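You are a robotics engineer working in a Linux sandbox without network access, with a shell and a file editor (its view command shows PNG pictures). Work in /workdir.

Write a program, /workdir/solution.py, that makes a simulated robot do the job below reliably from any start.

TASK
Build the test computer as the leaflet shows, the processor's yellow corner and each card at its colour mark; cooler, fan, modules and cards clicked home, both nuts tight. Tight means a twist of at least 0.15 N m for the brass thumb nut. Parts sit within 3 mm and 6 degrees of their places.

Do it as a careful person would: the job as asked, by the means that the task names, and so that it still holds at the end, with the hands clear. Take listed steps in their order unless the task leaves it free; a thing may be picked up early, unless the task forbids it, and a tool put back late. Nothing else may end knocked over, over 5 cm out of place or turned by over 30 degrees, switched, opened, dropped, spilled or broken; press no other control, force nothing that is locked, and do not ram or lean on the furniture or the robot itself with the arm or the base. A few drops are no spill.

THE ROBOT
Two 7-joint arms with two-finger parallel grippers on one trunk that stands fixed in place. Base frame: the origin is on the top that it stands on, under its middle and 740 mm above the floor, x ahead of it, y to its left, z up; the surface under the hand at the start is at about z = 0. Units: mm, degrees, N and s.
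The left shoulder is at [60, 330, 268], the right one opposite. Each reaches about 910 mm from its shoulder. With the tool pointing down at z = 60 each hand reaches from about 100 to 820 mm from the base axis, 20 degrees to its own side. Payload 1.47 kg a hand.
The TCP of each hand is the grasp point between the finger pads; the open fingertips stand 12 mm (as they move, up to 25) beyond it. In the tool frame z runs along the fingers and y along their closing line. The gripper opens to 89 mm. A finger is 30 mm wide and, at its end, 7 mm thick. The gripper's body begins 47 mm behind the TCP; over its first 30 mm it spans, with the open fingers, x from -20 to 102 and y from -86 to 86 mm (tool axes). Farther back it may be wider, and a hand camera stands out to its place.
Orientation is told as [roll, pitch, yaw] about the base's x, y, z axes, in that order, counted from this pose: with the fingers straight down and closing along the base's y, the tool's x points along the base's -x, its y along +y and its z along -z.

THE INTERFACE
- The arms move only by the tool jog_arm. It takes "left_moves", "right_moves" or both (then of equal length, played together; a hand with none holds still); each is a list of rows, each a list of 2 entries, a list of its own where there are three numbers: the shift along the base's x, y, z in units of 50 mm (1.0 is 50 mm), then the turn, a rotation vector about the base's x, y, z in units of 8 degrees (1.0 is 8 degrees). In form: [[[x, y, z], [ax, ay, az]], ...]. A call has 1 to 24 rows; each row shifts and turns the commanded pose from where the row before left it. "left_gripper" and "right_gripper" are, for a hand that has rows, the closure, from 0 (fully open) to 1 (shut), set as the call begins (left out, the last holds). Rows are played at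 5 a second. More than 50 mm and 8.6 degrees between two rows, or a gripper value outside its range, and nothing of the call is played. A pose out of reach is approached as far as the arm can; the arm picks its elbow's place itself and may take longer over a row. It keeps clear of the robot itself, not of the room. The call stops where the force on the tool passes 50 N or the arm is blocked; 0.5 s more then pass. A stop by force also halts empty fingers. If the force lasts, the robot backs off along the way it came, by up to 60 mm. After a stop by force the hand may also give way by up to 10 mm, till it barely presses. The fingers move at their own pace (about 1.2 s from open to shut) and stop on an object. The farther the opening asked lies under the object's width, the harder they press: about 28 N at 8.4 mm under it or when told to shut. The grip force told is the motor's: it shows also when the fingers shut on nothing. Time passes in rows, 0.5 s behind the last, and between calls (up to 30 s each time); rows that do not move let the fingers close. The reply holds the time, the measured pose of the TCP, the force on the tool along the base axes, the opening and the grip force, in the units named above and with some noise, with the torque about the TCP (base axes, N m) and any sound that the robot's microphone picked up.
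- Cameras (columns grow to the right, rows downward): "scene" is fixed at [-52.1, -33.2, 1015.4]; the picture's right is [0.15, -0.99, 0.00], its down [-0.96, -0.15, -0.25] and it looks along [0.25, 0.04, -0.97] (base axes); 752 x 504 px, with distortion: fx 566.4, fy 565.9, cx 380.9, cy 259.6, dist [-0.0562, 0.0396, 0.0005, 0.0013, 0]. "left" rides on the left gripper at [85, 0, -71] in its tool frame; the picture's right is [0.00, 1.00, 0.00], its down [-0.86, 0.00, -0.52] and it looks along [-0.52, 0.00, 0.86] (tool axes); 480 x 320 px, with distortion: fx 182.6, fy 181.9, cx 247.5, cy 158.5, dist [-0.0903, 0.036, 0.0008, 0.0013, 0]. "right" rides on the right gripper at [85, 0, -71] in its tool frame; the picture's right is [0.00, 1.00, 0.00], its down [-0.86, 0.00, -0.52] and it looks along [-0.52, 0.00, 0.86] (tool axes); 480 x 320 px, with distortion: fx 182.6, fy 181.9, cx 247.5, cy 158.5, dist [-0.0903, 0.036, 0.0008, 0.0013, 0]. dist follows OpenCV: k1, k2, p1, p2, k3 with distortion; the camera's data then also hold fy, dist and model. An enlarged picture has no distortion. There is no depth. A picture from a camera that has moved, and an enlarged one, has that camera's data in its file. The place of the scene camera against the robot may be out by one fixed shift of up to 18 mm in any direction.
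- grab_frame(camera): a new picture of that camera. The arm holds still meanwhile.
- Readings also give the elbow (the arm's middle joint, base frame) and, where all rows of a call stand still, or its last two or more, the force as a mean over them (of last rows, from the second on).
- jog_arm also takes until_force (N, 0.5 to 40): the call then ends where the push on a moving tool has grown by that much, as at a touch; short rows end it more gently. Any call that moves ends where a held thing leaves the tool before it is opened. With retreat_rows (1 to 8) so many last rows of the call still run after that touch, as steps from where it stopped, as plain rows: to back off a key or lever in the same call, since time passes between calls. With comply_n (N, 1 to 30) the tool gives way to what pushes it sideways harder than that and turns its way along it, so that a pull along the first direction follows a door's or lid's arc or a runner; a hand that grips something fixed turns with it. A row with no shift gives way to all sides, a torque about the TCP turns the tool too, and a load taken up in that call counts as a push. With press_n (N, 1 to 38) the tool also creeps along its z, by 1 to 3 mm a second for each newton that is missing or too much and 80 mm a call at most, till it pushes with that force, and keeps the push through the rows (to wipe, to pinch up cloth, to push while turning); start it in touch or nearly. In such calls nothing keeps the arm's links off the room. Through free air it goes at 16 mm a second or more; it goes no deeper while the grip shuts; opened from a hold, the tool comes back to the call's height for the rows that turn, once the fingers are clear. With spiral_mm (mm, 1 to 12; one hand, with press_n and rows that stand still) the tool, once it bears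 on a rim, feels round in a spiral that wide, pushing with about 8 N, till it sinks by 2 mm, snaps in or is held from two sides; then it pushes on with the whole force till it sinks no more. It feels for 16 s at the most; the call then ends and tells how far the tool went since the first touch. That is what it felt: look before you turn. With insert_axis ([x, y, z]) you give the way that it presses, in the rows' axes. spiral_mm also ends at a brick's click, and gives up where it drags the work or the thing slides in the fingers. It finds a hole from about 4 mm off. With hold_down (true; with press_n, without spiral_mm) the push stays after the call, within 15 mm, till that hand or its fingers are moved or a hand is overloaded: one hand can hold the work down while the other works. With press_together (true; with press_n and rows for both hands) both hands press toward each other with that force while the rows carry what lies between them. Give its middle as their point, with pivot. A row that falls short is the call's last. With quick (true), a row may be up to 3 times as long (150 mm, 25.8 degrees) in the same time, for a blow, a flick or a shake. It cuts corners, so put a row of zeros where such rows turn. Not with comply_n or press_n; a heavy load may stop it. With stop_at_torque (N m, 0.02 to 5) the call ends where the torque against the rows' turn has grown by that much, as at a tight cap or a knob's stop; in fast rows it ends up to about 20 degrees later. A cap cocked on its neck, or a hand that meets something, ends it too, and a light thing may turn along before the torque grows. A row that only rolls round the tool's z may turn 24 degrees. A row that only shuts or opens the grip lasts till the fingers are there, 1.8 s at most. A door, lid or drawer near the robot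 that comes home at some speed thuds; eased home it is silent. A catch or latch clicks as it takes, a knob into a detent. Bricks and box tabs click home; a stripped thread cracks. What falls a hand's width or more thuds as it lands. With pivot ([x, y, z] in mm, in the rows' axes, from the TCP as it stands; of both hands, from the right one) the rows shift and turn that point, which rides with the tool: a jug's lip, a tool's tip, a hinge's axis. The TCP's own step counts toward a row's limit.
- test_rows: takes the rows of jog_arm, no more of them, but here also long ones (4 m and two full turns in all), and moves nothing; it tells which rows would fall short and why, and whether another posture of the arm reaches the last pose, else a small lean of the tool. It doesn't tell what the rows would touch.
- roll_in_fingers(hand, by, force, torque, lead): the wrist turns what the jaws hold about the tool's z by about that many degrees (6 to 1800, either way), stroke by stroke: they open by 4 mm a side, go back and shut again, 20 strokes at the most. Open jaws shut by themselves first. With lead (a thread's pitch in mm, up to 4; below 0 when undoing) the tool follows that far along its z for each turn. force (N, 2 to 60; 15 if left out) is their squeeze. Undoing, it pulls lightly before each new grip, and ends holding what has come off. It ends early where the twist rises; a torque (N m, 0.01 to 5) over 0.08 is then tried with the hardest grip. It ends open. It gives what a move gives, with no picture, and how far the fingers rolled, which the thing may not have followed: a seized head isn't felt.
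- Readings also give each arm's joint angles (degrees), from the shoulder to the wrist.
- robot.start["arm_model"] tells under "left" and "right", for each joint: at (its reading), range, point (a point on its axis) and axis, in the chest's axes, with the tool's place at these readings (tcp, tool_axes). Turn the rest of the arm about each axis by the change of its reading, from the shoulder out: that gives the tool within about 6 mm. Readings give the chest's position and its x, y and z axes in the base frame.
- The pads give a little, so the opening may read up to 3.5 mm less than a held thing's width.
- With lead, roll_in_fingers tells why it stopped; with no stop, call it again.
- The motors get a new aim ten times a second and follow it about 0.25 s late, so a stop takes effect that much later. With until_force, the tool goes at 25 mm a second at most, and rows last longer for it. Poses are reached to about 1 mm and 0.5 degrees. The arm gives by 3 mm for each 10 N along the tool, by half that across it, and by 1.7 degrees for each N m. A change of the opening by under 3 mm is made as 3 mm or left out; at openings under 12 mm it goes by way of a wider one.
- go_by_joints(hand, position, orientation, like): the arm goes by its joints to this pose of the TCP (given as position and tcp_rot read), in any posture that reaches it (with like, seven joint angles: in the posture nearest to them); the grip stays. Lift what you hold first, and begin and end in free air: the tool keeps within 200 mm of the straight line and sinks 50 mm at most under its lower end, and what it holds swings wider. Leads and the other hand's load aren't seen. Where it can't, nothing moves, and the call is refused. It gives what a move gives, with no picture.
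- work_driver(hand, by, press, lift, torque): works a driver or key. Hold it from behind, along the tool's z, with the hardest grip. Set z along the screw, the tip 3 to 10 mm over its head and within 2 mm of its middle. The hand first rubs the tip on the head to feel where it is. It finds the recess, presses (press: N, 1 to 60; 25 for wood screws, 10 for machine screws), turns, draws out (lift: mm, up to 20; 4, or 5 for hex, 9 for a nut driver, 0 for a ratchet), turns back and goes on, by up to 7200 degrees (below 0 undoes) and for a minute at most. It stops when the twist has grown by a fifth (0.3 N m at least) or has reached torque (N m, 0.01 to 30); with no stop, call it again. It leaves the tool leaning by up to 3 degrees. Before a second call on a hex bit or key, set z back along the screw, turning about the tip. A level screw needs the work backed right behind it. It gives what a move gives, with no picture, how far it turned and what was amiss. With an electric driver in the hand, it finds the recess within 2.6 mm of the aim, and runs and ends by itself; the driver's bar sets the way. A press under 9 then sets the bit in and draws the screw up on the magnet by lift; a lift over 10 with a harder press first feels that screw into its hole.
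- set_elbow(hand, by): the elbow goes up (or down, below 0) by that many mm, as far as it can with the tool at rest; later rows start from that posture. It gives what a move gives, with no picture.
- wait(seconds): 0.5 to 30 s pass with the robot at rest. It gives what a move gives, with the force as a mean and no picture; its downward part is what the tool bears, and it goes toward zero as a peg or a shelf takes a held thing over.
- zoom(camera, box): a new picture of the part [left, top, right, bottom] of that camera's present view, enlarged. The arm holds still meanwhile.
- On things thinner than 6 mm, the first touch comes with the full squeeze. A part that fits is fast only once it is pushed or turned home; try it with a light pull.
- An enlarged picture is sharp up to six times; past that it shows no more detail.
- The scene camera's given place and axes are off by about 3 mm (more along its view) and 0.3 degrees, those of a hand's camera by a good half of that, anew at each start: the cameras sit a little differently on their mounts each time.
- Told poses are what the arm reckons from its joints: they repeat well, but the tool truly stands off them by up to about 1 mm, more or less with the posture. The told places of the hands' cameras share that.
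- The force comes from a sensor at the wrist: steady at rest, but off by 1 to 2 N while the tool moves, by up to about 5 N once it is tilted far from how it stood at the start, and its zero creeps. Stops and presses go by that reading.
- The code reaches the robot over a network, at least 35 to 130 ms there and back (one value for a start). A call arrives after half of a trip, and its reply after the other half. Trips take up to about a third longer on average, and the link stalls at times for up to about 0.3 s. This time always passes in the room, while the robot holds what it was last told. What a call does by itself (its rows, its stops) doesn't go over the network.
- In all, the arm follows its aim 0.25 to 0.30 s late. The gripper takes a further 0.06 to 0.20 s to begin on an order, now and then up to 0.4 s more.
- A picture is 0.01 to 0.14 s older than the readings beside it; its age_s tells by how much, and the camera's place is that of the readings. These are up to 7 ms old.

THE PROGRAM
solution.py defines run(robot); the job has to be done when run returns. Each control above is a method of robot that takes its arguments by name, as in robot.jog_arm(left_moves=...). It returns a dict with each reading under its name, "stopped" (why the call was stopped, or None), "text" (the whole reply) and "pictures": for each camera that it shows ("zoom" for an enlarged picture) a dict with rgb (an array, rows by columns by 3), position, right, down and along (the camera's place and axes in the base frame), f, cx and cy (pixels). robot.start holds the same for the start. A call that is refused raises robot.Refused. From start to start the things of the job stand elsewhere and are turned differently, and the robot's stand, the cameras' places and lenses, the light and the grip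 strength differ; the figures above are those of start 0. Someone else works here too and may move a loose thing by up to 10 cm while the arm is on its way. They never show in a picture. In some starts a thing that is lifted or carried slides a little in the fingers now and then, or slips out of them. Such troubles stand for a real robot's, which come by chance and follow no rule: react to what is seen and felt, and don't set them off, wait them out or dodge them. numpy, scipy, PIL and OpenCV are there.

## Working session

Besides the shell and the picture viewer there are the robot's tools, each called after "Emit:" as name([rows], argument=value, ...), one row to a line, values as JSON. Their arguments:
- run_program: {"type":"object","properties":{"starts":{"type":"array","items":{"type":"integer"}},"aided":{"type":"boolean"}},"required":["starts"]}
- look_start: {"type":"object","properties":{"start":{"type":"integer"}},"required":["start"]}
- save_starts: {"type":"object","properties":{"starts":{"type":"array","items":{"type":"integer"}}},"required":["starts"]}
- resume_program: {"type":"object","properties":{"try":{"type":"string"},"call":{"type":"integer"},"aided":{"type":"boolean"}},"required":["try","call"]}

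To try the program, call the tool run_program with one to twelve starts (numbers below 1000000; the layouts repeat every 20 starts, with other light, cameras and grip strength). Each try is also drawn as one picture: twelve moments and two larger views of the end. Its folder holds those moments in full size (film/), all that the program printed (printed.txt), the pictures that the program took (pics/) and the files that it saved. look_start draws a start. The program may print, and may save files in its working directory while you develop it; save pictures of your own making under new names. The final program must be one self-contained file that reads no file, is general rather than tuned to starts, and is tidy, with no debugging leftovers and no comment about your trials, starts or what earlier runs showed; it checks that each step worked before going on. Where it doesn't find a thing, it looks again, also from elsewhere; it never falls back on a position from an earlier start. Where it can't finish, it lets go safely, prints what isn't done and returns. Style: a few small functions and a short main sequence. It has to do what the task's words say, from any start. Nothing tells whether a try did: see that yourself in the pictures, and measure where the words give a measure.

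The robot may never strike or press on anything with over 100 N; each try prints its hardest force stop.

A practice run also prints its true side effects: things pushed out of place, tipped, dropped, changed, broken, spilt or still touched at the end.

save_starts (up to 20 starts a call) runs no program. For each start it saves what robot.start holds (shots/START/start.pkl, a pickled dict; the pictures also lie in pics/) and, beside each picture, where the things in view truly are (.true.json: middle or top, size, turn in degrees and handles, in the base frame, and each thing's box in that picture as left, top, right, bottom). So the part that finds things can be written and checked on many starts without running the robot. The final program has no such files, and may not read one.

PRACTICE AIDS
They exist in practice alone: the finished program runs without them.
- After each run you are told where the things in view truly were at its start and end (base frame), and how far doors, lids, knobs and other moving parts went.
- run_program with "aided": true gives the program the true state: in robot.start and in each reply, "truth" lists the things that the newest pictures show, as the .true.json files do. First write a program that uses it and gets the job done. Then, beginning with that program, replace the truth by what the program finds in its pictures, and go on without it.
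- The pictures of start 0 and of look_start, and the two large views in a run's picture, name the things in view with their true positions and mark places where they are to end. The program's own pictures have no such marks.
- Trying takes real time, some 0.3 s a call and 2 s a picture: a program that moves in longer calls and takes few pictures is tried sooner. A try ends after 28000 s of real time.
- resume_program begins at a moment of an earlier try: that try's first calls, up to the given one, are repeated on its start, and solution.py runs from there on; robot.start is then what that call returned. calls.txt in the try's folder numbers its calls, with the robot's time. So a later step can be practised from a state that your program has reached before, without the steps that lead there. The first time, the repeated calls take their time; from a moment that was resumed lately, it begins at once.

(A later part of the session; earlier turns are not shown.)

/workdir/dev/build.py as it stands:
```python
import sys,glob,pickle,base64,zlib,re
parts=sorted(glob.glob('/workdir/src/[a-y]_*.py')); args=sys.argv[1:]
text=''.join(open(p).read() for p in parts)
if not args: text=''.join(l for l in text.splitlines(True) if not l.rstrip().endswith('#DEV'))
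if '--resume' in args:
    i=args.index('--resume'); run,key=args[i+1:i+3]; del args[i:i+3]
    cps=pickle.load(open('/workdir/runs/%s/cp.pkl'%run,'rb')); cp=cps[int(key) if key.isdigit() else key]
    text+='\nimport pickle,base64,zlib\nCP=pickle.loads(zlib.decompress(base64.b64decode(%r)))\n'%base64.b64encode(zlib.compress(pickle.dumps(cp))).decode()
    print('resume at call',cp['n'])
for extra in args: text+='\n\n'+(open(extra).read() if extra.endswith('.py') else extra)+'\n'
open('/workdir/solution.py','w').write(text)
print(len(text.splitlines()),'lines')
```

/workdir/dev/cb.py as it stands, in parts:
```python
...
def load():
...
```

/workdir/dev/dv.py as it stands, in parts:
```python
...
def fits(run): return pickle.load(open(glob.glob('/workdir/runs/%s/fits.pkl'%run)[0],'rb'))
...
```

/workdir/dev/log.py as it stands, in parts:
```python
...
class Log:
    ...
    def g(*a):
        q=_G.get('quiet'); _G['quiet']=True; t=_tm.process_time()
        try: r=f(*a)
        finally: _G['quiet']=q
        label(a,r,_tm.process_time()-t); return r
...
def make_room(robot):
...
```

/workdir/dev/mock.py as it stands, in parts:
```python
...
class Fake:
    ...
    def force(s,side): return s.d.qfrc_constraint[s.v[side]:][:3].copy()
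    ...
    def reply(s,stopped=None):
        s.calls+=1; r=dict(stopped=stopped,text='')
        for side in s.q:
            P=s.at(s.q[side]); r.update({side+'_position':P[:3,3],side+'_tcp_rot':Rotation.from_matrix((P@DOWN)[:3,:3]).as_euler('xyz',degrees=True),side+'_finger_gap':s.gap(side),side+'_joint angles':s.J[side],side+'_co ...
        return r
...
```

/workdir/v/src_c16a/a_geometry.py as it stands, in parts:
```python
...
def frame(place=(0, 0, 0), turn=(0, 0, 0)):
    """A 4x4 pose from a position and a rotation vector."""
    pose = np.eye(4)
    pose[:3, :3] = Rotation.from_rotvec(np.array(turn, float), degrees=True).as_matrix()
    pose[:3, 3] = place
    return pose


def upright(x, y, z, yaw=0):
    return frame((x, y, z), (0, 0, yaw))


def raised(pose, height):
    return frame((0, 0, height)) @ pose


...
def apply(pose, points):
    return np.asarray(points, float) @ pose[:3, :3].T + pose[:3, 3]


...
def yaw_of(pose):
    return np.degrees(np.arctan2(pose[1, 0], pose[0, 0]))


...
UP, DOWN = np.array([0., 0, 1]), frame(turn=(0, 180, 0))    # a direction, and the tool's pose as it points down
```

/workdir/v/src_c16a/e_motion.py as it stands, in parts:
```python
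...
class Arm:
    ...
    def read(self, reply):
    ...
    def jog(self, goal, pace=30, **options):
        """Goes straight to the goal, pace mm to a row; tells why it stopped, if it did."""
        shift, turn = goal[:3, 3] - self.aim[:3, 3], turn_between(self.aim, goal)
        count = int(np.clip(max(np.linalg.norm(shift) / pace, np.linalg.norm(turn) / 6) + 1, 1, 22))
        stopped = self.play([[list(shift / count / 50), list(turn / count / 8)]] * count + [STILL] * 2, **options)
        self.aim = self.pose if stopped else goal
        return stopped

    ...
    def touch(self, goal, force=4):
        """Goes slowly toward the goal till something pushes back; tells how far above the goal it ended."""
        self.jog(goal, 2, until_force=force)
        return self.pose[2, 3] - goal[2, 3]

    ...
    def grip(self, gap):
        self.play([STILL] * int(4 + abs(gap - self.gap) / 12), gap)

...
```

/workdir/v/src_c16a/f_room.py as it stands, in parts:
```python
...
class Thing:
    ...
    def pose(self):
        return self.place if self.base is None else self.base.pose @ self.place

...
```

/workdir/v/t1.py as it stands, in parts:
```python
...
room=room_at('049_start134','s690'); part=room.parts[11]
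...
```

```bash
cd /workdir; sed -n 155,330p runs/059_start240/printed.txt | grep -v "^  fit#\|go_" | cut -c1-170
```

```text
  rec#89 PROCESSOR 0.71 x1 [175.  44.  30.] tilt 8
  * surveyed s152 []
  #155 324s jog r {'gripper': 0.0} p[175.3, 75.4, 207.0] r[-0.1, -0.1, -90.2] F[-0.2, 0.0, -0.8] g88.7/0  
  #156 325s jog r  p[150.5, 76.0, 207.2] r[-0.1, 0.0, -90.1] F[-0.1, -0.1, -0.7] g88.7/0  
  #158 327s jog r  p[201.0, 75.7, 206.6] r[-0.1, 0.0, -90.2] F[-0.3, 0.0, -0.5] g88.7/0  
  rec#90 PROCESSOR 0.64 x2 [173.  45.  28.] tilt 6
  * pick left tilt 0.0 tool tilt 0.0 mid [-0.    0.   18.72]
  #166 348s jog l {'gripper': 0.38} p[172.9, 45.5, 167.9] r[-0.1, 0.0, 5.0] F[0.9, -0.6, 0.1] g55.3/0  
  #168 353s jog l {'force': 8} p[171.9, 44.9, 65.4] r[0.0, 0.1, 4.5] F[0.7, -0.9, 0.1] g55.3/0  
  #170 355s jog l {'force': 8} p[171.9, 44.8, 66.5] r[0.0, 0.1, 4.5] F[0.8, -0.5, 0.0] g55.3/0  
  #171 356s jog l {'force': 6} p[172.0, 44.8, 52.0] r[0.0, 0.1, 4.5] F[0.7, -0.5, -0.2] g55.3/0  
  #172 358s jog l {'force': 4} p[172.0, 44.9, 49.1] r[0.0, 0.1, 4.5] F[0.6, -0.7, 0.0] g55.3/0  
  #173 361s jog l {'gripper': 1.0} p[172.6, 43.2, 51.2] r[-0.3, 0.0, 4.6] F[0.4, 1.0, 5.8] g36.7/27  
processor: the fingers missed it
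  #176 365s jog l {'gripper': 0.48} p[172.6, 43.1, 51.2] r[-0.3, 0.0, 4.6] F[0.5, -0.2, 0.0] g46.4/0  
  #177 367s jog l  p[171.6, 45.4, 69.1] r[0.1, 0.2, 4.6] F[0.7, -0.4, -0.3] g46.4/0  
  #178 369s jog l  p[172.1, 45.4, 165.9] r[0.2, 0.2, 4.6] F[0.8, -0.2, -0.3] g46.4/0  
  #179 370s jog l  p[172.2, 42.3, 168.5] r[-0.1, -0.5, 4.1] F[0.9, -0.4, 0.0] g46.4/0  
  #180 372s jog l  p[172.8, 43.9, 168.3] r[-0.3, 0.0, 4.6] F[0.5, -0.2, -0.3] g46.4/0  
  rec#107 PROCESSOR 0.64 x1 [176.  40.  31.] tilt 6
  * surveyed s200 []
  #203 397s jog l {'gripper': 0.0} p[205.6, 39.0, 206.7] r[-0.1, 0.1, 179.8] F[0.2, -0.2, -0.1] g88.7/0  
  #204 398s jog l  p[205.4, 63.7, 206.6] r[-0.1, 0.1, 179.8] F[0.0, -0.4, 0.0] g88.7/0  
  #206 400s jog l  p[205.8, 13.6, 206.7] r[-0.1, 0.0, 179.8] F[0.1, -0.2, -0.2] g88.7/0  
  rec#108 PROCESSOR 0.68 x2 [175.  38.  28.] tilt 6
  * pick left tilt 0.0 tool tilt 0.0 mid [-0.    0.   20.72]
  #214 420s jog l {'gripper': 0.38} p[175.5, 37.9, 168.2] r[-0.1, -0.2, -175.1] F[0.4, -0.3, 0.2] g54.7/0  
  #216 425s jog l {'force': 8} p[175.2, 38.1, 66.3] r[-0.1, -0.2, -175.1] F[0.2, -0.3, 0.2] g54.7/0  
  #218 427s jog l {'force': 8} p[175.2, 38.0, 66.4] r[0.0, -0.2, -175.1] F[0.2, -0.3, 0.2] g54.7/0  
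  #219 428s jog l {'force': 6} p[175.4, 37.8, 54.2] r[-0.1, -0.2, -175.1] F[0.2, -0.2, 0.2] g54.7/0  
  #220 430s jog l {'force': 6} p[176.3, 38.1, 53.4] r[-0.2, 0.3, -175.1] F[0.0, -0.7, 0.1] g54.7/0  
  #221 431s jog l {'force': 6} p[175.4, 37.9, 52.2] r[0.0, -0.2, -175.1] F[0.4, -0.3, 0.0] g54.7/0  
  #222 432s jog l {'force': 6} p[175.6, 37.7, 53.2] r[0.0, -0.2, -175.1] F[0.7, -0.5, -0.2] g54.7/0  
  #223 434s jog l {'force': 4} p[176.0, 37.5, 51.0] r[0.0, -0.2, -175.1] F[0.2, -0.6, -0.1] g54.7/0  
  #224 437s jog l {'gripper': 1.0} p[176.3, 42.7, 53.8] r[-0.8, -0.1, -175.8] F[-1.3, 17.9, 17.5] g32.4/28  
processor: the fingers missed it
  #227 441s jog l {'gripper': 0.52} p[176.2, 42.6, 53.5] r[-0.9, -0.1, -175.8] F[0.4, -0.2, -0.1] g41.9/0  
  #228 443s jog l  p[175.9, 37.5, 70.6] r[-0.4, 0.1, -175.3] F[0.3, -0.7, -0.2] g41.9/0  
  #229 445s jog l  p[176.1, 37.8, 165.9] r[-0.4, 0.1, -175.3] F[0.4, -0.8, 0.2] g41.9/0  
  #230 446s jog l  p[176.8, 41.6, 168.2] r[-0.7, -0.5, -175.8] F[-0.1, -0.4, -0.5] g41.9/0  
  rec#125 PROCESSOR 0.56 x1 [180.  35.  29.] tilt 5
  * surveyed s250 []
  #253 469s jog r {'gripper': 0.0} p[178.6, 27.5, 168.5] r[-0.1, 0.1, 179.7] F[-0.4, -0.2, -0.6] g88.7/0  
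  #254 470s jog r  p[178.4, 52.8, 168.4] r[-0.1, 0.1, 179.7] F[-0.1, -0.3, -0.5] g88.7/0  
  #257 472s jog r  p[177.9, 2.4, 168.8] r[-0.1, 0.1, 179.6] F[-0.1, -0.1, -0.3] g88.7/0  
  * check [-0.26 -7.37  2.54] 2.14 -1.65
  * push right [ -0.07 -12.37   0.  ] tool tilt 0.0 z 4.87
  #261 479s jog r {'gripper': 1.0} p[179.2, 57.7, 168.6] r[0.0, -0.2, 179.7] F[-0.2, -0.3, -0.3] g0.0/21  
  #262 484s jog r {'force': 6} p[179.2, 57.6, 64.5] r[0.0, -0.2, 179.7] F[-0.3, -0.5, -0.5] g0.0/20  
  #263 486s jog r {'force': 2.5} p[179.4, 58.6, 53.6] r[-0.1, -0.2, 179.7] F[-0.3, 1.1, 0.5] g0.0/20  
  #264 488s jog r {'force': 5} p[180.0, 56.6, 54.1] r[-0.2, -0.1, 179.6] F[0.2, -0.9, 0.8] g0.0/21  stopped in row 3 (right hand): the force on the tool changed by as muc
  #265 489s jog r  p[178.5, 59.4, 53.3] r[-0.2, -0.1, 179.6] F[0.0, -0.4, 0.6] g0.0/20  
  * pushed [-0.9  0.8 -0.3]
  #266 491s jog r  p[179.3, 59.5, 72.8] r[-0.3, -0.1, 179.6] F[-0.2, -0.2, -0.5] g0.0/21  
  #267 492s jog r  p[178.9, 59.0, 167.3] r[-0.3, -0.1, 179.6] F[-0.1, -0.3, -0.4] g0.0/20  
  #268 496s jog r {'gripper': 0.0} p[179.1, 59.4, 167.3] r[0.0, 0.1, 179.6] F[-0.2, 0.3, -0.6] g88.7/0  
  #269 498s jog r  p[179.3, 84.4, 167.5] r[0.0, 0.1, 179.6] F[-0.3, -0.4, -0.1] g88.7/0  
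  #272 499s jog r  p[178.7, 34.4, 167.5] r[0.0, 0.1, 179.6] F[-0.3, -0.2, -0.3] g88.7/0  
  * check [  0.75 -10.14   1.82] 2.96 -4.66
  * push right [ -0.08 -15.14   0.  ] tool tilt 0.01 z 5.57
  #277 510s jog r {'gripper': 1.0} p[179.3, 60.5, 168.8] r[0.0, 0.0, -0.2] F[-0.6, -0.4, -0.3] g0.0/23  
  #278 515s jog r {'force': 6} p[179.3, 60.0, 64.3] r[0.0, 0.0, -0.2] F[-0.5, -0.1, -0.6] g0.0/23  
  #279 517s jog r {'force': 2.5} p[179.6, 60.4, 53.3] r[0.0, 0.0, -0.2] F[-0.3, -0.1, 0.7] g0.0/23  
  #280 519s jog r {'force': 5} p[179.6, 51.7, 54.9] r[0.2, 0.1, -0.3] F[0.2, -1.9, 5.1] g0.0/23  stopped in row 6 (right hand): the force on the tool changed by as much a
  #281 520s jog r  p[179.5, 54.3, 54.9] r[0.1, 0.1, -0.3] F[0.2, -2.4, 6.3] g0.0/23  
  * pushed [-0.1 -6.1  1.6]
  #282 522s jog r  p[179.3, 54.7, 72.7] r[0.3, 0.0, -0.2] F[-0.4, 0.0, -0.8] g0.0/22  
  #283 524s jog r  p[179.3, 54.7, 166.0] r[0.3, 0.0, -0.2] F[-0.2, -0.1, -0.6] g0.0/22  
  #284 528s jog r {'gripper': 0.0} p[179.4, 54.7, 166.0] r[0.2, 0.0, -0.2] F[0.0, -0.1, -0.6] g88.7/0  
  #285 529s jog r  p[179.0, 30.3, 165.8] r[0.3, 0.0, -0.2] F[0.0, -0.2, -0.2] g88.7/0  
  #288 531s jog r  p[179.6, 80.0, 165.8] r[0.1, 0.1, -0.3] F[-0.4, -0.5, -0.4] g88.7/0  
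  * check [ 1.38 -9.2   2.94] 2.85 -7.18
  * push right [ -0.05 -14.2    0.  ] tool tilt 0.01 z 5.53
  #293 541s jog r {'gripper': 1.0} p[179.1, 58.4, 168.2] r[0.1, 0.2, 179.9] F[-0.2, 0.1, -0.5] g0.0/20  
  #294 546s jog r {'force': 6} p[178.5, 58.2, 65.3] r[0.1, 0.2, 179.9] F[-0.2, 0.1, -0.4] g0.0/20  
  #295 549s jog r {'force': 2.5} p[178.6, 58.8, 54.5] r[0.1, 0.2, 179.9] F[-0.5, -0.1, -0.5] g0.0/20  
  #296 550s jog r {'force': 5} p[178.6, 48.6, 55.6] r[-0.1, 0.2, 179.9] F[-0.1, -0.2, 0.0] g0.0/20  stopped in row 6 (right hand): the force on the tool changed by as muc
  #297 552s jog r  p[178.5, 51.2, 55.7] r[-0.1, 0.2, 179.9] F[0.0, -0.5, 0.2] g0.0/20  
  * pushed [-0.1 -7.6  1.2]
  #298 554s jog r  p[178.5, 51.4, 75.5] r[-0.2, 0.2, 179.9] F[-0.2, -0.2, -0.3] g0.0/21  
  #299 556s jog r  p[178.6, 51.2, 168.6] r[-0.2, 0.2, 179.9] F[0.0, 0.0, -0.1] g0.0/20  
  #300 560s jog r {'gripper': 0.0} p[178.6, 51.1, 168.3] r[-0.2, 0.2, 179.9] F[0.0, 0.0, 0.1] g88.7/0  
  #301 561s jog r  p[178.5, 76.4, 168.3] r[-0.2, 0.2, 179.9] F[-0.3, 0.1, -0.2] g88.7/0  
  #304 562s jog r  p[178.5, 26.0, 168.3] r[-0.2, 0.2, 179.9] F[-0.2, 0.2, -0.5] g88.7/0  
  * check [ 1.09 -7.99  1.87] 3.48 -6.6
  * push right [ -0.06 -12.99   0.  ] tool tilt 0.01 z 6.05
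  #309 573s jog r {'gripper': 1.0} p[180.2, 58.0, 168.2] r[0.1, 0.2, -0.3] F[-0.4, 0.0, -0.2] g0.0/22  
  #310 578s jog r {'force': 6} p[179.5, 57.7, 64.2] r[0.0, 0.1, -0.3] F[-0.2, 0.1, -0.4] g0.0/22  
  #311 580s jog r {'force': 2.5} p[179.9, 58.1, 53.5] r[0.1, 0.1, -0.3] F[-0.3, 0.3, 0.6] g0.0/22  
  #312 582s jog r {'force': 5} p[179.6, 50.3, 55.6] r[0.3, 0.2, -0.3] F[0.2, -1.0, 1.4] g0.0/22  stopped in row 6 (right hand): the force on the tool changed by as much a
  #313 583s jog r  p[179.7, 52.9, 55.7] r[0.4, 0.2, -0.3] F[-0.2, -0.5, 0.3] g0.0/23  
  * pushed [-0.2 -5.2  2.2]
```

```bash
cd /workdir; cat > dev/cpu_stats.py <<'E'
import glob,re
for f in sorted(glob.glob('runs/*/printed.txt')):
    L=open(f).read().split('\n')
    for i,l in enumerate(L):
        m=re.match(r"\s+#\d+ (\d+)s jog (\w) \{'gripper': 1.0\} p\[(.*?)\] r\[(.*?)\].* g(\d+\.\d)/",l)
        if m and 42<float(m[5])<46:
            z=float(m[3].split(',')[2]); t=int(m[1]); r=[float(x) for x in m[4].split(',')]
            out='?'
            for l2 in L[i+1:i+60]:
                mm=re.match(r"\s+#\d+ (\d+)s",l2)
                if 'left the tool' in l2: out='LEFT after %d'%(int(mm[1])-t); break
                if 'DROP' in l2: out='drop'; break
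                if mm and "'gripper'" in l2: out='released after %d'%(int(mm[1])-t); break
            if not(39<z<41.5 and abs(r[0])<1 and abs(r[1])<1) or 'LEFT' in out: print(f[5:18],z,r[:2],m[5],out)
E
python3 dev/cpu_stats.py
```

```text
013_start3/pr 40.8 [0.1, 1.1] 44.7 released after 21
014_start14/p 43.4 [0.1, -0.2] 44.9 released after 20
016_start14/p 43.8 [0.1, 0.1] 44.9 released after 17
027_start21/p 42.9 [0.1, 0.0] 44.8 released after 22
027_start22/p 43.5 [-0.1, 0.1] 45.3 released after 25
027_start26/p 43.4 [-0.1, -0.1] 44.9 LEFT after 8
029_start40/p 43.4 [-0.1, 0.2] 44.8 released after 21
030_start41/p 43.7 [0.0, -0.1] 44.8 released after 26
030_start42/p 43.1 [-0.1, 0.2] 44.8 released after 26
030_start43/p 44.0 [0.1, 0.0] 44.8 released after 24
030_start44/p 43.4 [0.1, -0.2] 45.0 released after 26
030_start45/p 43.5 [-0.1, -0.2] 44.8 released after 20
042_start41/p 41.5 [-0.1, 0.0] 44.8 released after 26
043_start41/p 41.5 [0.0, 0.0] 44.8 released after 27
043_start45/p 41.5 [0.0, 0.0] 44.8 released after 24
049_start134/ 41.5 [-0.1, 0.0] 44.8 released after 24
049_start137/ 42.0 [-0.3, -0.1] 44.8 released after 25
051_start166/ 35.1 [-3.1, 56.2] 44.8 released after 21
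051_start166/ 23.4 [-0.1, -0.2] 44.8 LEFT after 6
051_start166/ 30.0 [0.2, -26.3] 44.8 released after 21
051_start166/ 28.6 [0.3, -29.3] 44.8 released after 20
051_start166/ 24.0 [0.0, -0.3] 44.8 LEFT after 1
058_start219/ 41.7 [-0.1, 0.0] 44.9 released after 35
058_start220/ 41.5 [0.1, -0.1] 44.8 released after 26
059_start226/ 31.2 [-13.6, -6.2] 44.9 released after 34
059_start240/ 38.2 [1.5, -26.9] 44.8 released after 19
059_start240/ 23.5 [0.0, 0.0] 44.8 LEFT after 8
059_start243/ 26.6 [-5.8, 0.8] 44.7 released after 24
059_start243/ 28.5 [-0.1, -28.8] 44.7 released after 22
059_start243/ 24.1 [0.2, 0.0] 44.7 LEFT after 19
059_start245/ 45.1 [0.2, -20.0] 44.9 released after 22
059_start245/ 27.8 [0.0, -24.0] 44.9 released after 24
059_start245/ 27.6 [-0.2, -23.5] 44.9 released after 21
059_start245/ 27.3 [0.1, -17.9] 45.2 released after 22
059_start245/ 27.4 [-0.1, -21.5] 44.9 released after 31
059_start245/ 27.7 [0.0, -23.0] 44.9 released after 25
059_start245/ 27.7 [0.0, -24.6] 44.9 released after 21
059_start245/ 26.8 [0.1, -15.3] 45.2 released after 26
059_start245/ 26.3 [-0.9, 54.2] 45.2 released after 20
059_start245/ 27.5 [0.1, -20.6] 44.9 released after 23
059_start245/ 27.9 [0.0, -27.9] 44.9 released after 24
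059_start245/ 25.7 [0.0, 56.1] 44.9 released after 20
059_start253/ 46.4 [-0.2, 0.0] 44.8 released after 37
```

```bash
cd /workdir; cat > dev/x20.py <<'E'
def note(*a): print('  *',*[np.round(x,2) if isinstance(x,float) else x for x in a])
def run(robot):
    robot=Log(robot); room,_=make_room(robot); arm=room.arms[0]; arm.aim=arm.pose
    yaw=yaw_of(arm.pose@DOWN); at=arm.pose[:2,3].copy(); out=[]
    for rep in range(3):
      for name,lean,push,gap in (('base',0,2,0),('press',0,7,0),('light',0,2,43),('lean20',20,2,0),('lean6',6,2,0),('lean40',40,2,0)):
        def tool(h):
            t=upright(*at,0,yaw)@DOWN@frame(turn=(0,lean,0))
            low=apply(t,[(x,0,23.6) for x in (-15,15)]); low=low[low[:,2].argmin()] if lean else low.mean(0)
            return frame(np.r_[at,h]-low)@t
        arm.jog(tool(12),15); arm.grip(57); arm.jog(tool(3),10); arm.touch(tool(-5))
        arm.jog(raised(arm.pose,2-push)); arm.grip(gap); f=arm.force[2]; z=arm.pose[2,3]; t0=arm.reply['clock']; g=arm.gap
        arm.jog(tool(7),6); res='held'
        if arm.gap<40: res='missed'
        k=0
        while res=='held' and arm.reply['clock']-t0<32:
            d=[(25,0,0),(-25,0,0),(0,0,0),(0,25,0),(0,-25,0),(0,0,0)][k%6]; k+=1
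            if arm.jog(frame(d)@tool(7)) or arm.gap<40: res='LEFT'; at=at+(arm.pose-tool(7))[:2,3]
        t=arm.reply['clock']-t0
        if res=='held': arm.jog(tool(7)); arm.touch(tool(-3),2.5)
        arm.grip(60); arm.jog(raised(arm.aim,12)); print('TRIAL',name,'F %.1f z %.1f g %.1f'%(f,z,g),res,'%.0f'%t)
        if res!='held':
            robot.grab_frame(camera='right'); c=[t for t in robot.truth if 'processor' in t['name']]
            if c: at=np.array(c[0]['centre'][:2]); print('   truth',c[0])
    print(' '*1500)
E
python3 dev/build.py --resume 059_start240 s152 dev/log.py dev/x20.py; sed -n 119,123p runs/059_start240/calls.txt | cut -c1-200
```

```text
resume at call 152
2090 lines
119 276.2 s jog_arm
120 276.4 s zoom
121 278.0 s jog_arm
122 279.4 s jog_arm
123 281.1 s jog_arm
```

Emit:
resume_program(try="059_start240", call=121, aided=true)

```text
start 240: the program ran to its end; ended at 943 s after 467 calls; force stops 0; side effects: none; picture: runs/060_start240/film.png
truly, at the start (base frame, mm): test computer chassis middle [233.0, 53.0, 59.0], turned 180.0 degrees; processor middle [225.0, -195.0, 22.0], turned -90.0 degrees; clamp bar middle [264.0, 233.0, 23.0], turned -8.0 degrees; processor cooler middle [152.0, -102.0, 23.0], turned 177.0 degrees; cooler fan middle [266.0, -109.0, 6.0], turned 81.0 degrees; regulator module middle [293.0, -320.0, 33.0], turned -90.0 degrees; memory module middle [170.0, -220.0, 28.0], turned -90.0 degrees; memory module middle [138.0, -220.0, 28.0], turned -90.0 degrees; video card middle [283.0, 368.0, 52.0], turned -98.0 degrees; sound card middle [277.0, 324.0, 52.0], turned -98.0 degrees; modem card middle [271.0, 279.0, 52.0], turned -98.0 degrees; brass thumb nut middle [262.0,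 -365.0, 10.0], turned 131.0 degrees; brass thumb nut middle [203.0, -327.0, 18.0], turned 90.0 degrees; computer leaflet middle [520.0, 29.0, 133.0], turned -90.0 degrees; chip holder middle [235.0, -255.0, 14.0], turned -90.0 degrees; card holder middle [276.0, 302.0, 14.0], turned -98.0 degrees
truly, at the end (base frame, mm): test computer chassis middle [233.0, 53.0, 59.0], turned 180.0 degrees; processor middle [399.0, -457.0, 2.0], turned -120.0 degrees; clamp bar middle [264.0, 233.0, 23.0], turned -8.0 degrees; processor cooler middle [152.0, -102.0, 23.0], turned 177.0 degrees; cooler fan middle [266.0, -109.0, 6.0], turned 81.0 degrees; regulator module middle [293.0, -318.0, 33.0], turned -90.0 degrees; memory module middle [170.0, -219.0, 27.0], turned -90.0 degrees; memory module middle [138.0, -220.0, 27.0], turned -90.0 degrees; video card middle [283.0, 368.0, 52.0], turned -98.0 degrees; sound card middle [277.0, 324.0, 52.0], turned -98.0 degrees; modem card middle [271.0, 279.0, 52.0], turned -98.0 degrees; brass thumb nut middle [262.0, -365.0, 10.0], turned 131.0 degrees; chip holder middle [235.0, -254.0, 14.0], turned -90.0 degrees

  #612 934s jog r  p[422.9, -439.6, 35.1] r[0.1, 40.2, -120.0] F[-0.8, -0.8, -0.7] g44.8/28  
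  #613 936s jog r  p[372.9, -439.5, 34.8] r[0.1, 40.2, -120.0] F[-0.8, -0.6, -0.8] g44.8/27  
  #614 937s jog r  p[398.1, -439.6, 34.8] r[0.1, 40.2, -120.0] F[-0.9, -0.8, -0.6] g44.8/27  
  #615 938s jog r  p[397.3, -415.2, 34.9] r[0.1, 40.2, -120.0] F[-0.6, -0.9, -0.7] g44.8/27  
  #616 940s jog r  p[397.5, -460.0, 34.1] r[0.1, 40.3, -120.0] F[-1.0, -0.5, -0.5] g44.8/28  the right wrist leant on something, up to 19 N | stopped in row 4 (right hand): the arm was blocked; the commanded pose is now the measured one
  #617 942s jog r {'gripper': 0.33} p[397.1, -459.8, 34.0] r[0.0, 40.3, -120.0] F[-0.9, -0.7, -0.6] g59.9/0  
  #618 943s jog r  p[397.1, -459.7, 46.0] r[0.0, 40.3, -120.0] F[-0.9, -0.8, -0.5] g59.9/0  
TRIAL lean40 F 5.2 z 27.7 g 44.8 LEFT 8
   truth {'name': 'processor', 'centre': [399.0, -457.0, 2.0], 'size': [45.0, 45.0, 5.0], 'yaw': -120.0, 'tilt': 0, 'foot_top_z': [0.0, 5.0]}
```

```bash
cd /workdir; grep "TRIAL" runs/060_start240/printed.txt; grep -c "left the tool" runs/060_start240/printed.txt; grep "stopped" runs/060_start240/printed.txt | grep -v "as much as" | cut -c1-220
```

```text
TRIAL base F 4.8 z 23.5 g 44.8 LEFT 22
TRIAL press F 16.1 z 23.6 g 44.8 LEFT 16
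TRIAL light F 4.7 z 23.5 g 44.8 LEFT 17
TRIAL lean20 F 5.1 z 27.3 g 44.8 held 33
TRIAL lean6 F 5.9 z 25.0 g 44.8 held 33
TRIAL lean40 F 2.7 z 27.9 g 44.8 held 33
TRIAL base F 14.8 z 28.3 g 0.0 missed 1
TRIAL press F 16.4 z 23.4 g 45.2 LEFT 25
TRIAL light F 4.8 z 23.4 g 44.8 LEFT 18
TRIAL lean20 F 4.7 z 27.1 g 44.8 held 33
TRIAL lean6 F 5.2 z 25.0 g 45.2 held 33
TRIAL lean40 F 5.4 z 27.6 g 44.8 held 33
TRIAL base F 5.1 z 23.5 g 45.2 LEFT 2
TRIAL press F 15.7 z 23.5 g 45.2 LEFT 13
TRIAL light F 5.1 z 23.5 g 45.2 LEFT 4
TRIAL lean20 F 5.0 z 27.3 g 44.8 held 33
TRIAL lean6 F 5.8 z 25.1 g 44.8 held 33
TRIAL lean40 F 5.2 z 27.7 g 44.8 LEFT 8
9
  #175 310s jog r  p[400.1, -372.7, 29.5] r[-0.2, 0.1, -120.3] F[0.1, 0.2, -0.3] g24.8/2  stopped in row 3 (right hand): the held thing left the tool; the commanded pose is now the measured one
  #196 342s jog r  p[405.7, -405.5, 30.6] r[0.0, 0.1, -120.0] F[-0.1, 0.1, -0.3] g27.2/1  stopped in row 4 (right hand): the held thing left the tool; the commanded pose is now the measured one
  #218 372s jog r  p[409.8, -406.9, 30.4] r[0.0, -0.1, -119.9] F[0.0, 0.2, -0.5] g33.1/0  stopped in row 3 (right hand): the held thing left the tool; the commanded pose is now the measured one
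  #333 537s jog r  p[412.1, -421.6, 30.4] r[0.0, 0.0, -120.0] F[0.0, -0.1, -0.4] g0.0/22  stopped in row 4 (right hand): the held thing left the tool; the commanded pose is now the measured one
  #361 577s jog r  p[420.8, -423.9, 30.7] r[-0.1, 0.0, -120.0] F[0.0, 0.0, -0.3] g30.4/1  stopped in row 3 (right hand): the held thing left the tool; the commanded pose is now the measured one
  #384 609s jog r  p[450.7, -426.1, 30.1] r[0.0, 0.0, -120.0] F[-0.5, -0.4, -0.3] g40.0/0  stopped in row 3 (right hand): the held thing left the tool; the commanded pose is now the measured one
  #500 774s jog r  p[442.2, -428.0, 31.1] r[-0.2, 0.0, -120.1] F[-0.2, 0.0, -0.7] g19.3/2  stopped in row 1 (right hand): the held thing left the tool; the commanded pose is now the measured one
  #519 801s jog r  p[444.4, -431.1, 29.7] r[0.1, -0.1, -120.3] F[0.1, -0.3, -0.2] g25.6/1  stopped in row 2 (right hand): the held thing left the tool; the commanded pose is now the measured one
  #531 818s jog r  p[398.1, -434.4, 30.5] r[0.0, 0.0, -120.3] F[0.3, -0.1, -0.3] g42.8/0  stopped in row 4 (right hand): the held thing left the tool; the commanded pose is now the measured one
  #616 940s jog r  p[397.5, -460.0, 34.1] r[0.1, 40.3, -120.0] F[-1.0, -0.5, -0.5] g44.8/28  the right wrist leant on something, up to 19 N | stopped in row 4 (right hand): the arm was blocked; the commanded pose is now 
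```

```bash
cd /workdir; cat > dev/x20.py <<'E'
def note(*a): print('  *',*[np.round(x,2) if isinstance(x,float) else x for x in a])
def run(robot):
    robot=Log(robot); room,_=make_room(robot); arm=room.arms[0]; arm.aim=arm.pose
    yaw=yaw_of(arm.pose@DOWN); at=arm.pose[:2,3].copy(); out=[]
    for rep in range(2):
      for name,lean,roll,back in (('lean6',6,0,1),('lean12',12,0,1),('lean20',20,0,1),('lean12roll1.5',12,1.5,1),('lean10half',10,0,0.5),('flat',0,0,0)):
        def tool(h):
            t=upright(*at,0,yaw)@frame(turn=(roll,0,0))@DOWN@frame(turn=(0,lean,0))
            low=apply(t,[(x,0,25) for x in (-15,15)]); mid=low.mean(0); low=low[low[:,2].argmin()] if lean else mid
            return frame(np.r_[at,h]-np.r_[(back*low+(1-back)*mid)[:2],low[2]])@t
        arm.jog(tool(12),15); arm.grip(34); arm.jog(tool(6),10); arm.touch(tool(-2))
        arm.jog(raised(arm.pose,-1)); arm.grip(0); f=arm.force[2]; z=arm.pose[2,3]-tool(0)[2,3]; t0=arm.reply['clock']; g=arm.gap
        arm.jog(tool(10),6); res='held'
        if arm.gap<20: res='missed'
        k=0
        while res=='held' and arm.reply['clock']-t0<36:
            d=[(25,0,0),(-25,0,0),(0,0,0),(0,25,0),(0,-5,0),(0,0,0)][k%6]; k+=1
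            if arm.jog(frame(d)@tool(10)) or arm.gap<20: res='LEFT'; at=at+(arm.pose-tool(10))[:2,3]
        t=arm.reply['clock']-t0
        if res=='held': arm.jog(tool(10)); arm.touch(tool(-1),2.5)
        arm.grip(50); arm.jog(raised(arm.aim,12)); print('TRIAL',name,'F %.1f z %.1f g %.1f'%(f,z,g),res,'%.0f'%t)
        robot.grab_frame(camera='right'); c=[t for t in robot.truth if 'processor' in t['name']]
        if c: at=np.array(c[0]['centre'][:2]); yaw=c[0]['yaw']; print('   truth',c[0])
    print(' '*1500)
E
python3 dev/build.py --resume 059_start240 s152 dev/log.py dev/x20.py
```

```text
resume at call 152
2089 lines
```

Emit:
resume_program(try="059_start240", call=121, aided=true)

```text
start 240: the program ran to its end; ended at 807 s after 382 calls; force stops 0; side effects: none; picture: runs/061_start240/film.png
truly, at the start (base frame, mm): test computer chassis middle [233.0, 53.0, 59.0], turned 180.0 degrees; processor middle [225.0, -195.0, 22.0], turned -90.0 degrees; clamp bar middle [264.0, 233.0, 23.0], turned -8.0 degrees; processor cooler middle [152.0, -102.0, 23.0], turned 177.0 degrees; cooler fan middle [266.0, -109.0, 6.0], turned 81.0 degrees; regulator module middle [293.0, -320.0, 33.0], turned -90.0 degrees; memory module middle [170.0, -220.0, 28.0], turned -90.0 degrees; memory module middle [138.0, -220.0, 28.0], turned -90.0 degrees; video card middle [283.0, 368.0, 52.0], turned -98.0 degrees; sound card middle [277.0, 324.0, 52.0], turned -98.0 degrees; modem card middle [271.0, 279.0, 52.0], turned -98.0 degrees; brass thumb nut middle [262.0, -365.0, 10.0], turned 131.0 degrees; brass thumb nut middle [203.0, -327.0, 18.0], turned 90.0 degrees; computer leaflet middle [520.0, 29.0, 133.0], turned -90.0 degrees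; chip holder middle [235.0, -255.0, 14.0], turned -90.0 degrees; card holder middle [276.0, 302.0, 14.0], turned -98.0 degrees
truly, at the end (base frame, mm): test computer chassis middle [233.0, 53.0, 59.0], turned 180.0 degrees; processor middle [432.0, -401.0, 2.0], turned -120.0 degrees; clamp bar middle [264.0, 233.0, 23.0], turned -8.0 degrees; processor cooler middle [152.0, -102.0, 23.0], turned 177.0 degrees; cooler fan middle [266.0, -109.0, 6.0], turned 81.0 degrees; regulator module middle [293.0, -318.0, 33.0], turned -90.0 degrees; memory module middle [170.0, -219.0, 27.0], turned -90.0 degrees; memory module middle [138.0, -220.0, 27.0], turned -90.0 degrees; video card middle [283.0, 368.0, 52.0], turned -98.0 degrees; sound card middle [277.0, 324.0, 52.0], turned -98.0 degrees; modem card middle [271.0, 279.0, 52.0], turned -98.0 degrees; brass thumb nut middle [262.0, -365.0, 10.0], turned 131.0 degrees; brass thumb nut middle [203.0, -326.0, 18.0], turned 90.0 degrees; chip holder middle [235.0, -254.0, 14.0], turned -90.0 degrees; computer leaflet middle [520.0, 29.0, 133.0], turned -90.0 degrees
 -399.5, 27.0] r[0.0, -0.1, -120.1] F[-0.3, -0.1, 0.2] g33.7/0  stopped in row 5 (right hand): the force on the tool changed by as much as was asked; the commanded pose now lies on the row's line, as far along as the tool got
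  #529 799s jog r  p[429.9, -399.5, 26.9] r[0.0, -0.1, -120.1] F[-1.0, 0.0, 2.3] g33.7/0  
  #530 802s jog r {'gripper': 1.0} p[430.4, -400.1, 28.6] r[0.1, 0.0, -120.1] F[-1.5, 0.3, 6.7] g0.0/22  
  #531 803s jog r  p[429.3, -400.0, 34.3] r[0.0, 0.0, -120.1] F[-0.3, -0.3, -0.7] g0.0/23  stopped in row 3 (right hand): the held thing left the tool; the commanded pose is now the measured one
  #532 806s jog r {'gripper': 0.44} p[429.4, -399.8, 34.3] r[0.0, 0.0, -120.1] F[-0.2, -0.2, -0.7] g50.4/0  
  #533 807s jog r  p[429.5, -399.7, 46.4] r[0.1, 0.0, -120.1] F[-0.3, -0.4, -0.7] g50.4/0  
TRIAL flat F 6.7 z 3.6 g 0.0 missed 1
   truth {'name': 'processor', 'centre': [432.0, -401.0, 2.0], 'size': [45.0, 45.0, 5.0], 'yaw': -120.0, 'tilt': 0, 'foot_top_z': [0.0, 5.0]}
```

```bash
cd /workdir; grep "TRIAL" runs/061_start240/printed.txt
```

```text
TRIAL lean6 F 2.1 z 2.0 g 28.1 held 37
TRIAL lean12 F 2.9 z 2.2 g 28.1 held 37
TRIAL lean20 F 2.2 z 2.1 g 28.1 held 37
TRIAL lean12roll1.5 F 4.9 z 2.6 g 27.2 LEFT 3
TRIAL lean10half F 5.0 z 2.4 g 28.1 held 37
TRIAL flat F 1.1 z 3.7 g 0.0 missed 1
TRIAL lean6 F 2.6 z 2.3 g 28.1 held 37
TRIAL lean12 F 2.7 z 2.1 g 28.1 held 37
TRIAL lean20 F 4.5 z 2.4 g 28.1 held 37
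TRIAL lean12roll1.5 F 4.1 z 2.6 g 27.5 held 37
TRIAL lean10half F 5.0 z 2.4 g 28.1 held 37
TRIAL flat F 6.7 z 3.6 g 0.0 missed 1
```

```bash
cd /workdir; cat > dev/cpu_tilt.py <<'E'
import glob,pickle,numpy as np
for f in sorted(glob.glob('runs/05[1-9]*/fits.pkl')):
    try: F=pickle.load(open(f,'rb'))
    except Exception: continue
    for i,d in enumerate(F):
        if d['name']=='PROCESSOR' and 'place' in d and len(d['views'])==2 and d.get('truth'):
            t=[x for x in d['truth'] if x['name']=='processor']
            if t:
                p=d['pose']; print(f[5:17],i,'%.2f'%d['share'],(p[:3,3]+2.3*p[:3,2]).round(1),'tilt %.1f'%np.degrees(np.arccos(p[2,2])),'|',t[0]['centre'],t[0].get('tilt'),t[0].get('foot_top_z'))
E
python3 dev/cpu_tilt.py
```

```text
051_start160 64 0.94 [ 227.6 -193.    22. ] tilt 0.2 | [228.0, -192.0, 22.0] 0 [20.0, 25.0]
051_start161 59 0.84 [ 278.  -142.6   21.9] tilt 0.3 | [279.0, -142.0, 22.0] 0 [20.0, 25.0]
051_start166 58 0.68 [292.  -30.5  15.2] tilt 160.1 | [293.0, -29.0, 16.0] 160 [5.0, 26.0]
051_start166 61 0.63 [402.6 141.    2. ] tilt 0.5 | [403.0, 142.0, 2.0] 0 [0.0, 5.0]
051_start166 79 0.59 [403.5 134.6   2.1] tilt 0.7 | [404.0, 137.0, 2.0] 0 [0.0, 5.0]
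051_start166 98 0.71 [316.7 156.8   8.3] tilt 163.1 | [317.0, 159.0, 8.0] 164 [-3.0, 19.0]
051_start166 99 0.05 [300.5 119.6  18. ] tilt 128.6 | [317.0, 159.0, 8.0] 164 [-3.0, 19.0]
051_start166 100 0.72 [318.  158.1   5.6] tilt 164.0 | [317.0, 159.0, 8.0] 164 [-3.0, 19.0]
051_start166 101 0.12 [325.8 150.9   4.1] tilt 0.8 | [317.0, 159.0, 8.0] 164 [-3.0, 19.0]
051_start166 102 0.63 [318.3 157.4   6.5] tilt 164.1 | [317.0, 159.0, 8.0] 164 [-3.0, 19.0]
051_start166 103 0.75 [325.6 144.5   4.1] tilt 166.7 | [325.0, 145.0, 7.0] 167 [-3.0, 16.0]
051_start166 104 0.03 [319.4 100.5  20. ] tilt 133.5 | [325.0, 145.0, 7.0] 167 [-3.0, 16.0]
051_start166 105 0.66 [325.2 143.3   6.5] tilt 168.6 | [325.0, 145.0, 7.0] 167 [-3.0, 16.0]
051_start166 106 0.71 [334.1 116.9   2.2] tilt 179.0 | [334.0, 120.0, 2.0] 180 [0.0, 5.0]
051_start166 109 0.77 [398.5 183.    4.6] tilt 178.5 | [401.0, 184.0, 2.0] 180 [0.0, 5.0]
051_start166 127 0.79 [ 4.065e+02  1.264e+02 -2.000e-01] tilt 0.5 | [406.0, 128.0, 2.0] 0 [0.0, 5.0]
051_start166 145 0.78 [408.5 128.6   2.5] tilt 0.5 | [408.0, 129.0, 2.0] 0 [0.0, 5.0]
051_start166 163 0.58 [407.4 132.2   1.6] tilt 0.6 | [407.0, 134.0, 2.0] 0 [0.0, 5.0]
051_start169 56 0.93 [ 333.8 -294.6   22.8] tilt 0.4 | [335.0, -295.0, 22.0] 0 [20.0, 25.0]
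059_start226 64 0.81 [307.2 -21.   11. ] tilt 13.6 | [307.0, -22.0, 12.0] 15 [2.0, 22.0]
059_start226 82 0.67 [312.3 -26.   10.7] tilt 14.7 | [312.0, -26.0, 11.0] 15 [1.0, 21.0]
059_start240 68 0.81 [ 248.1 -186.5   22.3] tilt 18.3 | [249.0, -188.0, 20.0] 18 [10.0, 30.0]
059_start240 71 0.34 [ 399.5 -398.     3.5] tilt 1.3 | [400.0, -398.0, 2.0] 0 [0.0, 5.0]
059_start240 72 0.34 [ 399.5 -397.9    3.9] tilt 1.6 | [400.0, -398.0, 2.0] 0 [0.0, 5.0]
059_start240 90 0.64 [173.2  44.8  28.4] tilt 5.6 | [173.0, 45.0, 29.0] 8 [24.0, 35.0]
059_start240 108 0.68 [174.6  37.6  27.5] tilt 5.9 | [174.0, 39.0, 29.0] 6 [24.0, 34.0]
059_start243 68 0.61 [ 421.6 -147.1    8.1] tilt 163.9 | [422.0, -148.0, 9.0] 162 [-2.0, 20.0]
059_start243 71 0.65 [434.9 139.8   5. ] tilt 178.8 | [435.0, 141.0, 2.0] 180 [0.0, 5.0]
059_start243 74 0.22 [434.5 102.3  14. ] tilt 172.0 | [440.0, 96.0, 2.0] 0 [0.0, 5.0]
059_start243 75 0.30 [436.  101.3  12.1] tilt 6.3 | [440.0, 96.0, 2.0] 0 [0.0, 5.0]
059_start245 64 0.60 [259.3  22.9  21.6] tilt 174.4 | [259.0, 23.0, 21.0] 175 [16.0, 26.0]
059_start245 82 0.58 [263.8  17.6  21.5] tilt 174.8 | [263.0, 18.0, 21.0] 176 [16.0, 25.0]
059_start245 85 0.64 [ 439.3 -411.     3.1] tilt 179.5 | [439.0, -412.0, 2.0] 180 [0.0, 5.0]
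059_start245 88 0.58 [140.4 -42.2   2.5] tilt 179.6 | [140.0, -42.0, 2.0] 180 [0.0, 5.0]
059_start245 91 0.56 [ 442.6 -411.1    7.3] tilt 178.3 | [441.0, -415.0, 2.0] 180 [0.0, 5.0]
059_start245 94 0.53 [140.9 -39.8   1.7] tilt nan | [141.0, -40.0, 2.0] 180 [0.0, 5.0]
059_start245 111 0.68 [ 439.4 -405.9    2.9] tilt 179.6 | [439.0, -407.0, 2.0] 180 [0.0, 5.0]
059_start245 114 0.57 [142.6 -41.2   3.1] tilt 177.9 | [143.0, -43.0, 2.0] 180 [0.0, 5.0]
059_start245 117 0.57 [ 443.9 -409.3    7.3] tilt 178.2 | [442.0, -413.0, 2.0] 180 [0.0, 5.0]
059_start245 120 0.52 [134.8 -52.1   5.5] tilt 176.0 | [132.0, -52.0, 2.0] 180 [0.0, 5.0]
059_start245 138 0.79 [ 340.1 -399.1    3.3] tilt 178.3 | [341.0, -400.0, 2.0] 180 [0.0, 5.0]
059_start245 141 0.73 [137.6 -40.9   2.3] tilt 178.7 | [138.0, -42.0, 2.0] 180 [0.0, 5.0]
059_start245 144 0.66 [142.1 -43.9   3.5] tilt 174.1 | [140.0, -45.0, 2.0] 180 [0.0, 5.0]
059_start245 147 0.56 [ 337.2 -398.8    3.3] tilt 177.9 | [338.0, -400.0, 2.0] 180 [0.0, 5.0]
059_start253 64 0.78 [2.281e+02 2.000e-01 2.520e+01] tilt 0.5 | [228.0, -1.0, 25.0] 0 [23.0, 27.0]/workdir/dev/cpu_tilt.py:9: RuntimeWarning: invalid value encountered in arccos
  p=d['pose']; print(f[5:17],i,'%.2f'%d['share'],(p[:3,3]+2.3*p[:3,2]).round(1),'tilt %.1f'%np.degrees(np.arccos(p[2,2])),'|',t[0]['centre'],t[0].get('tilt'),t[0].get('foot_top_z'))
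```

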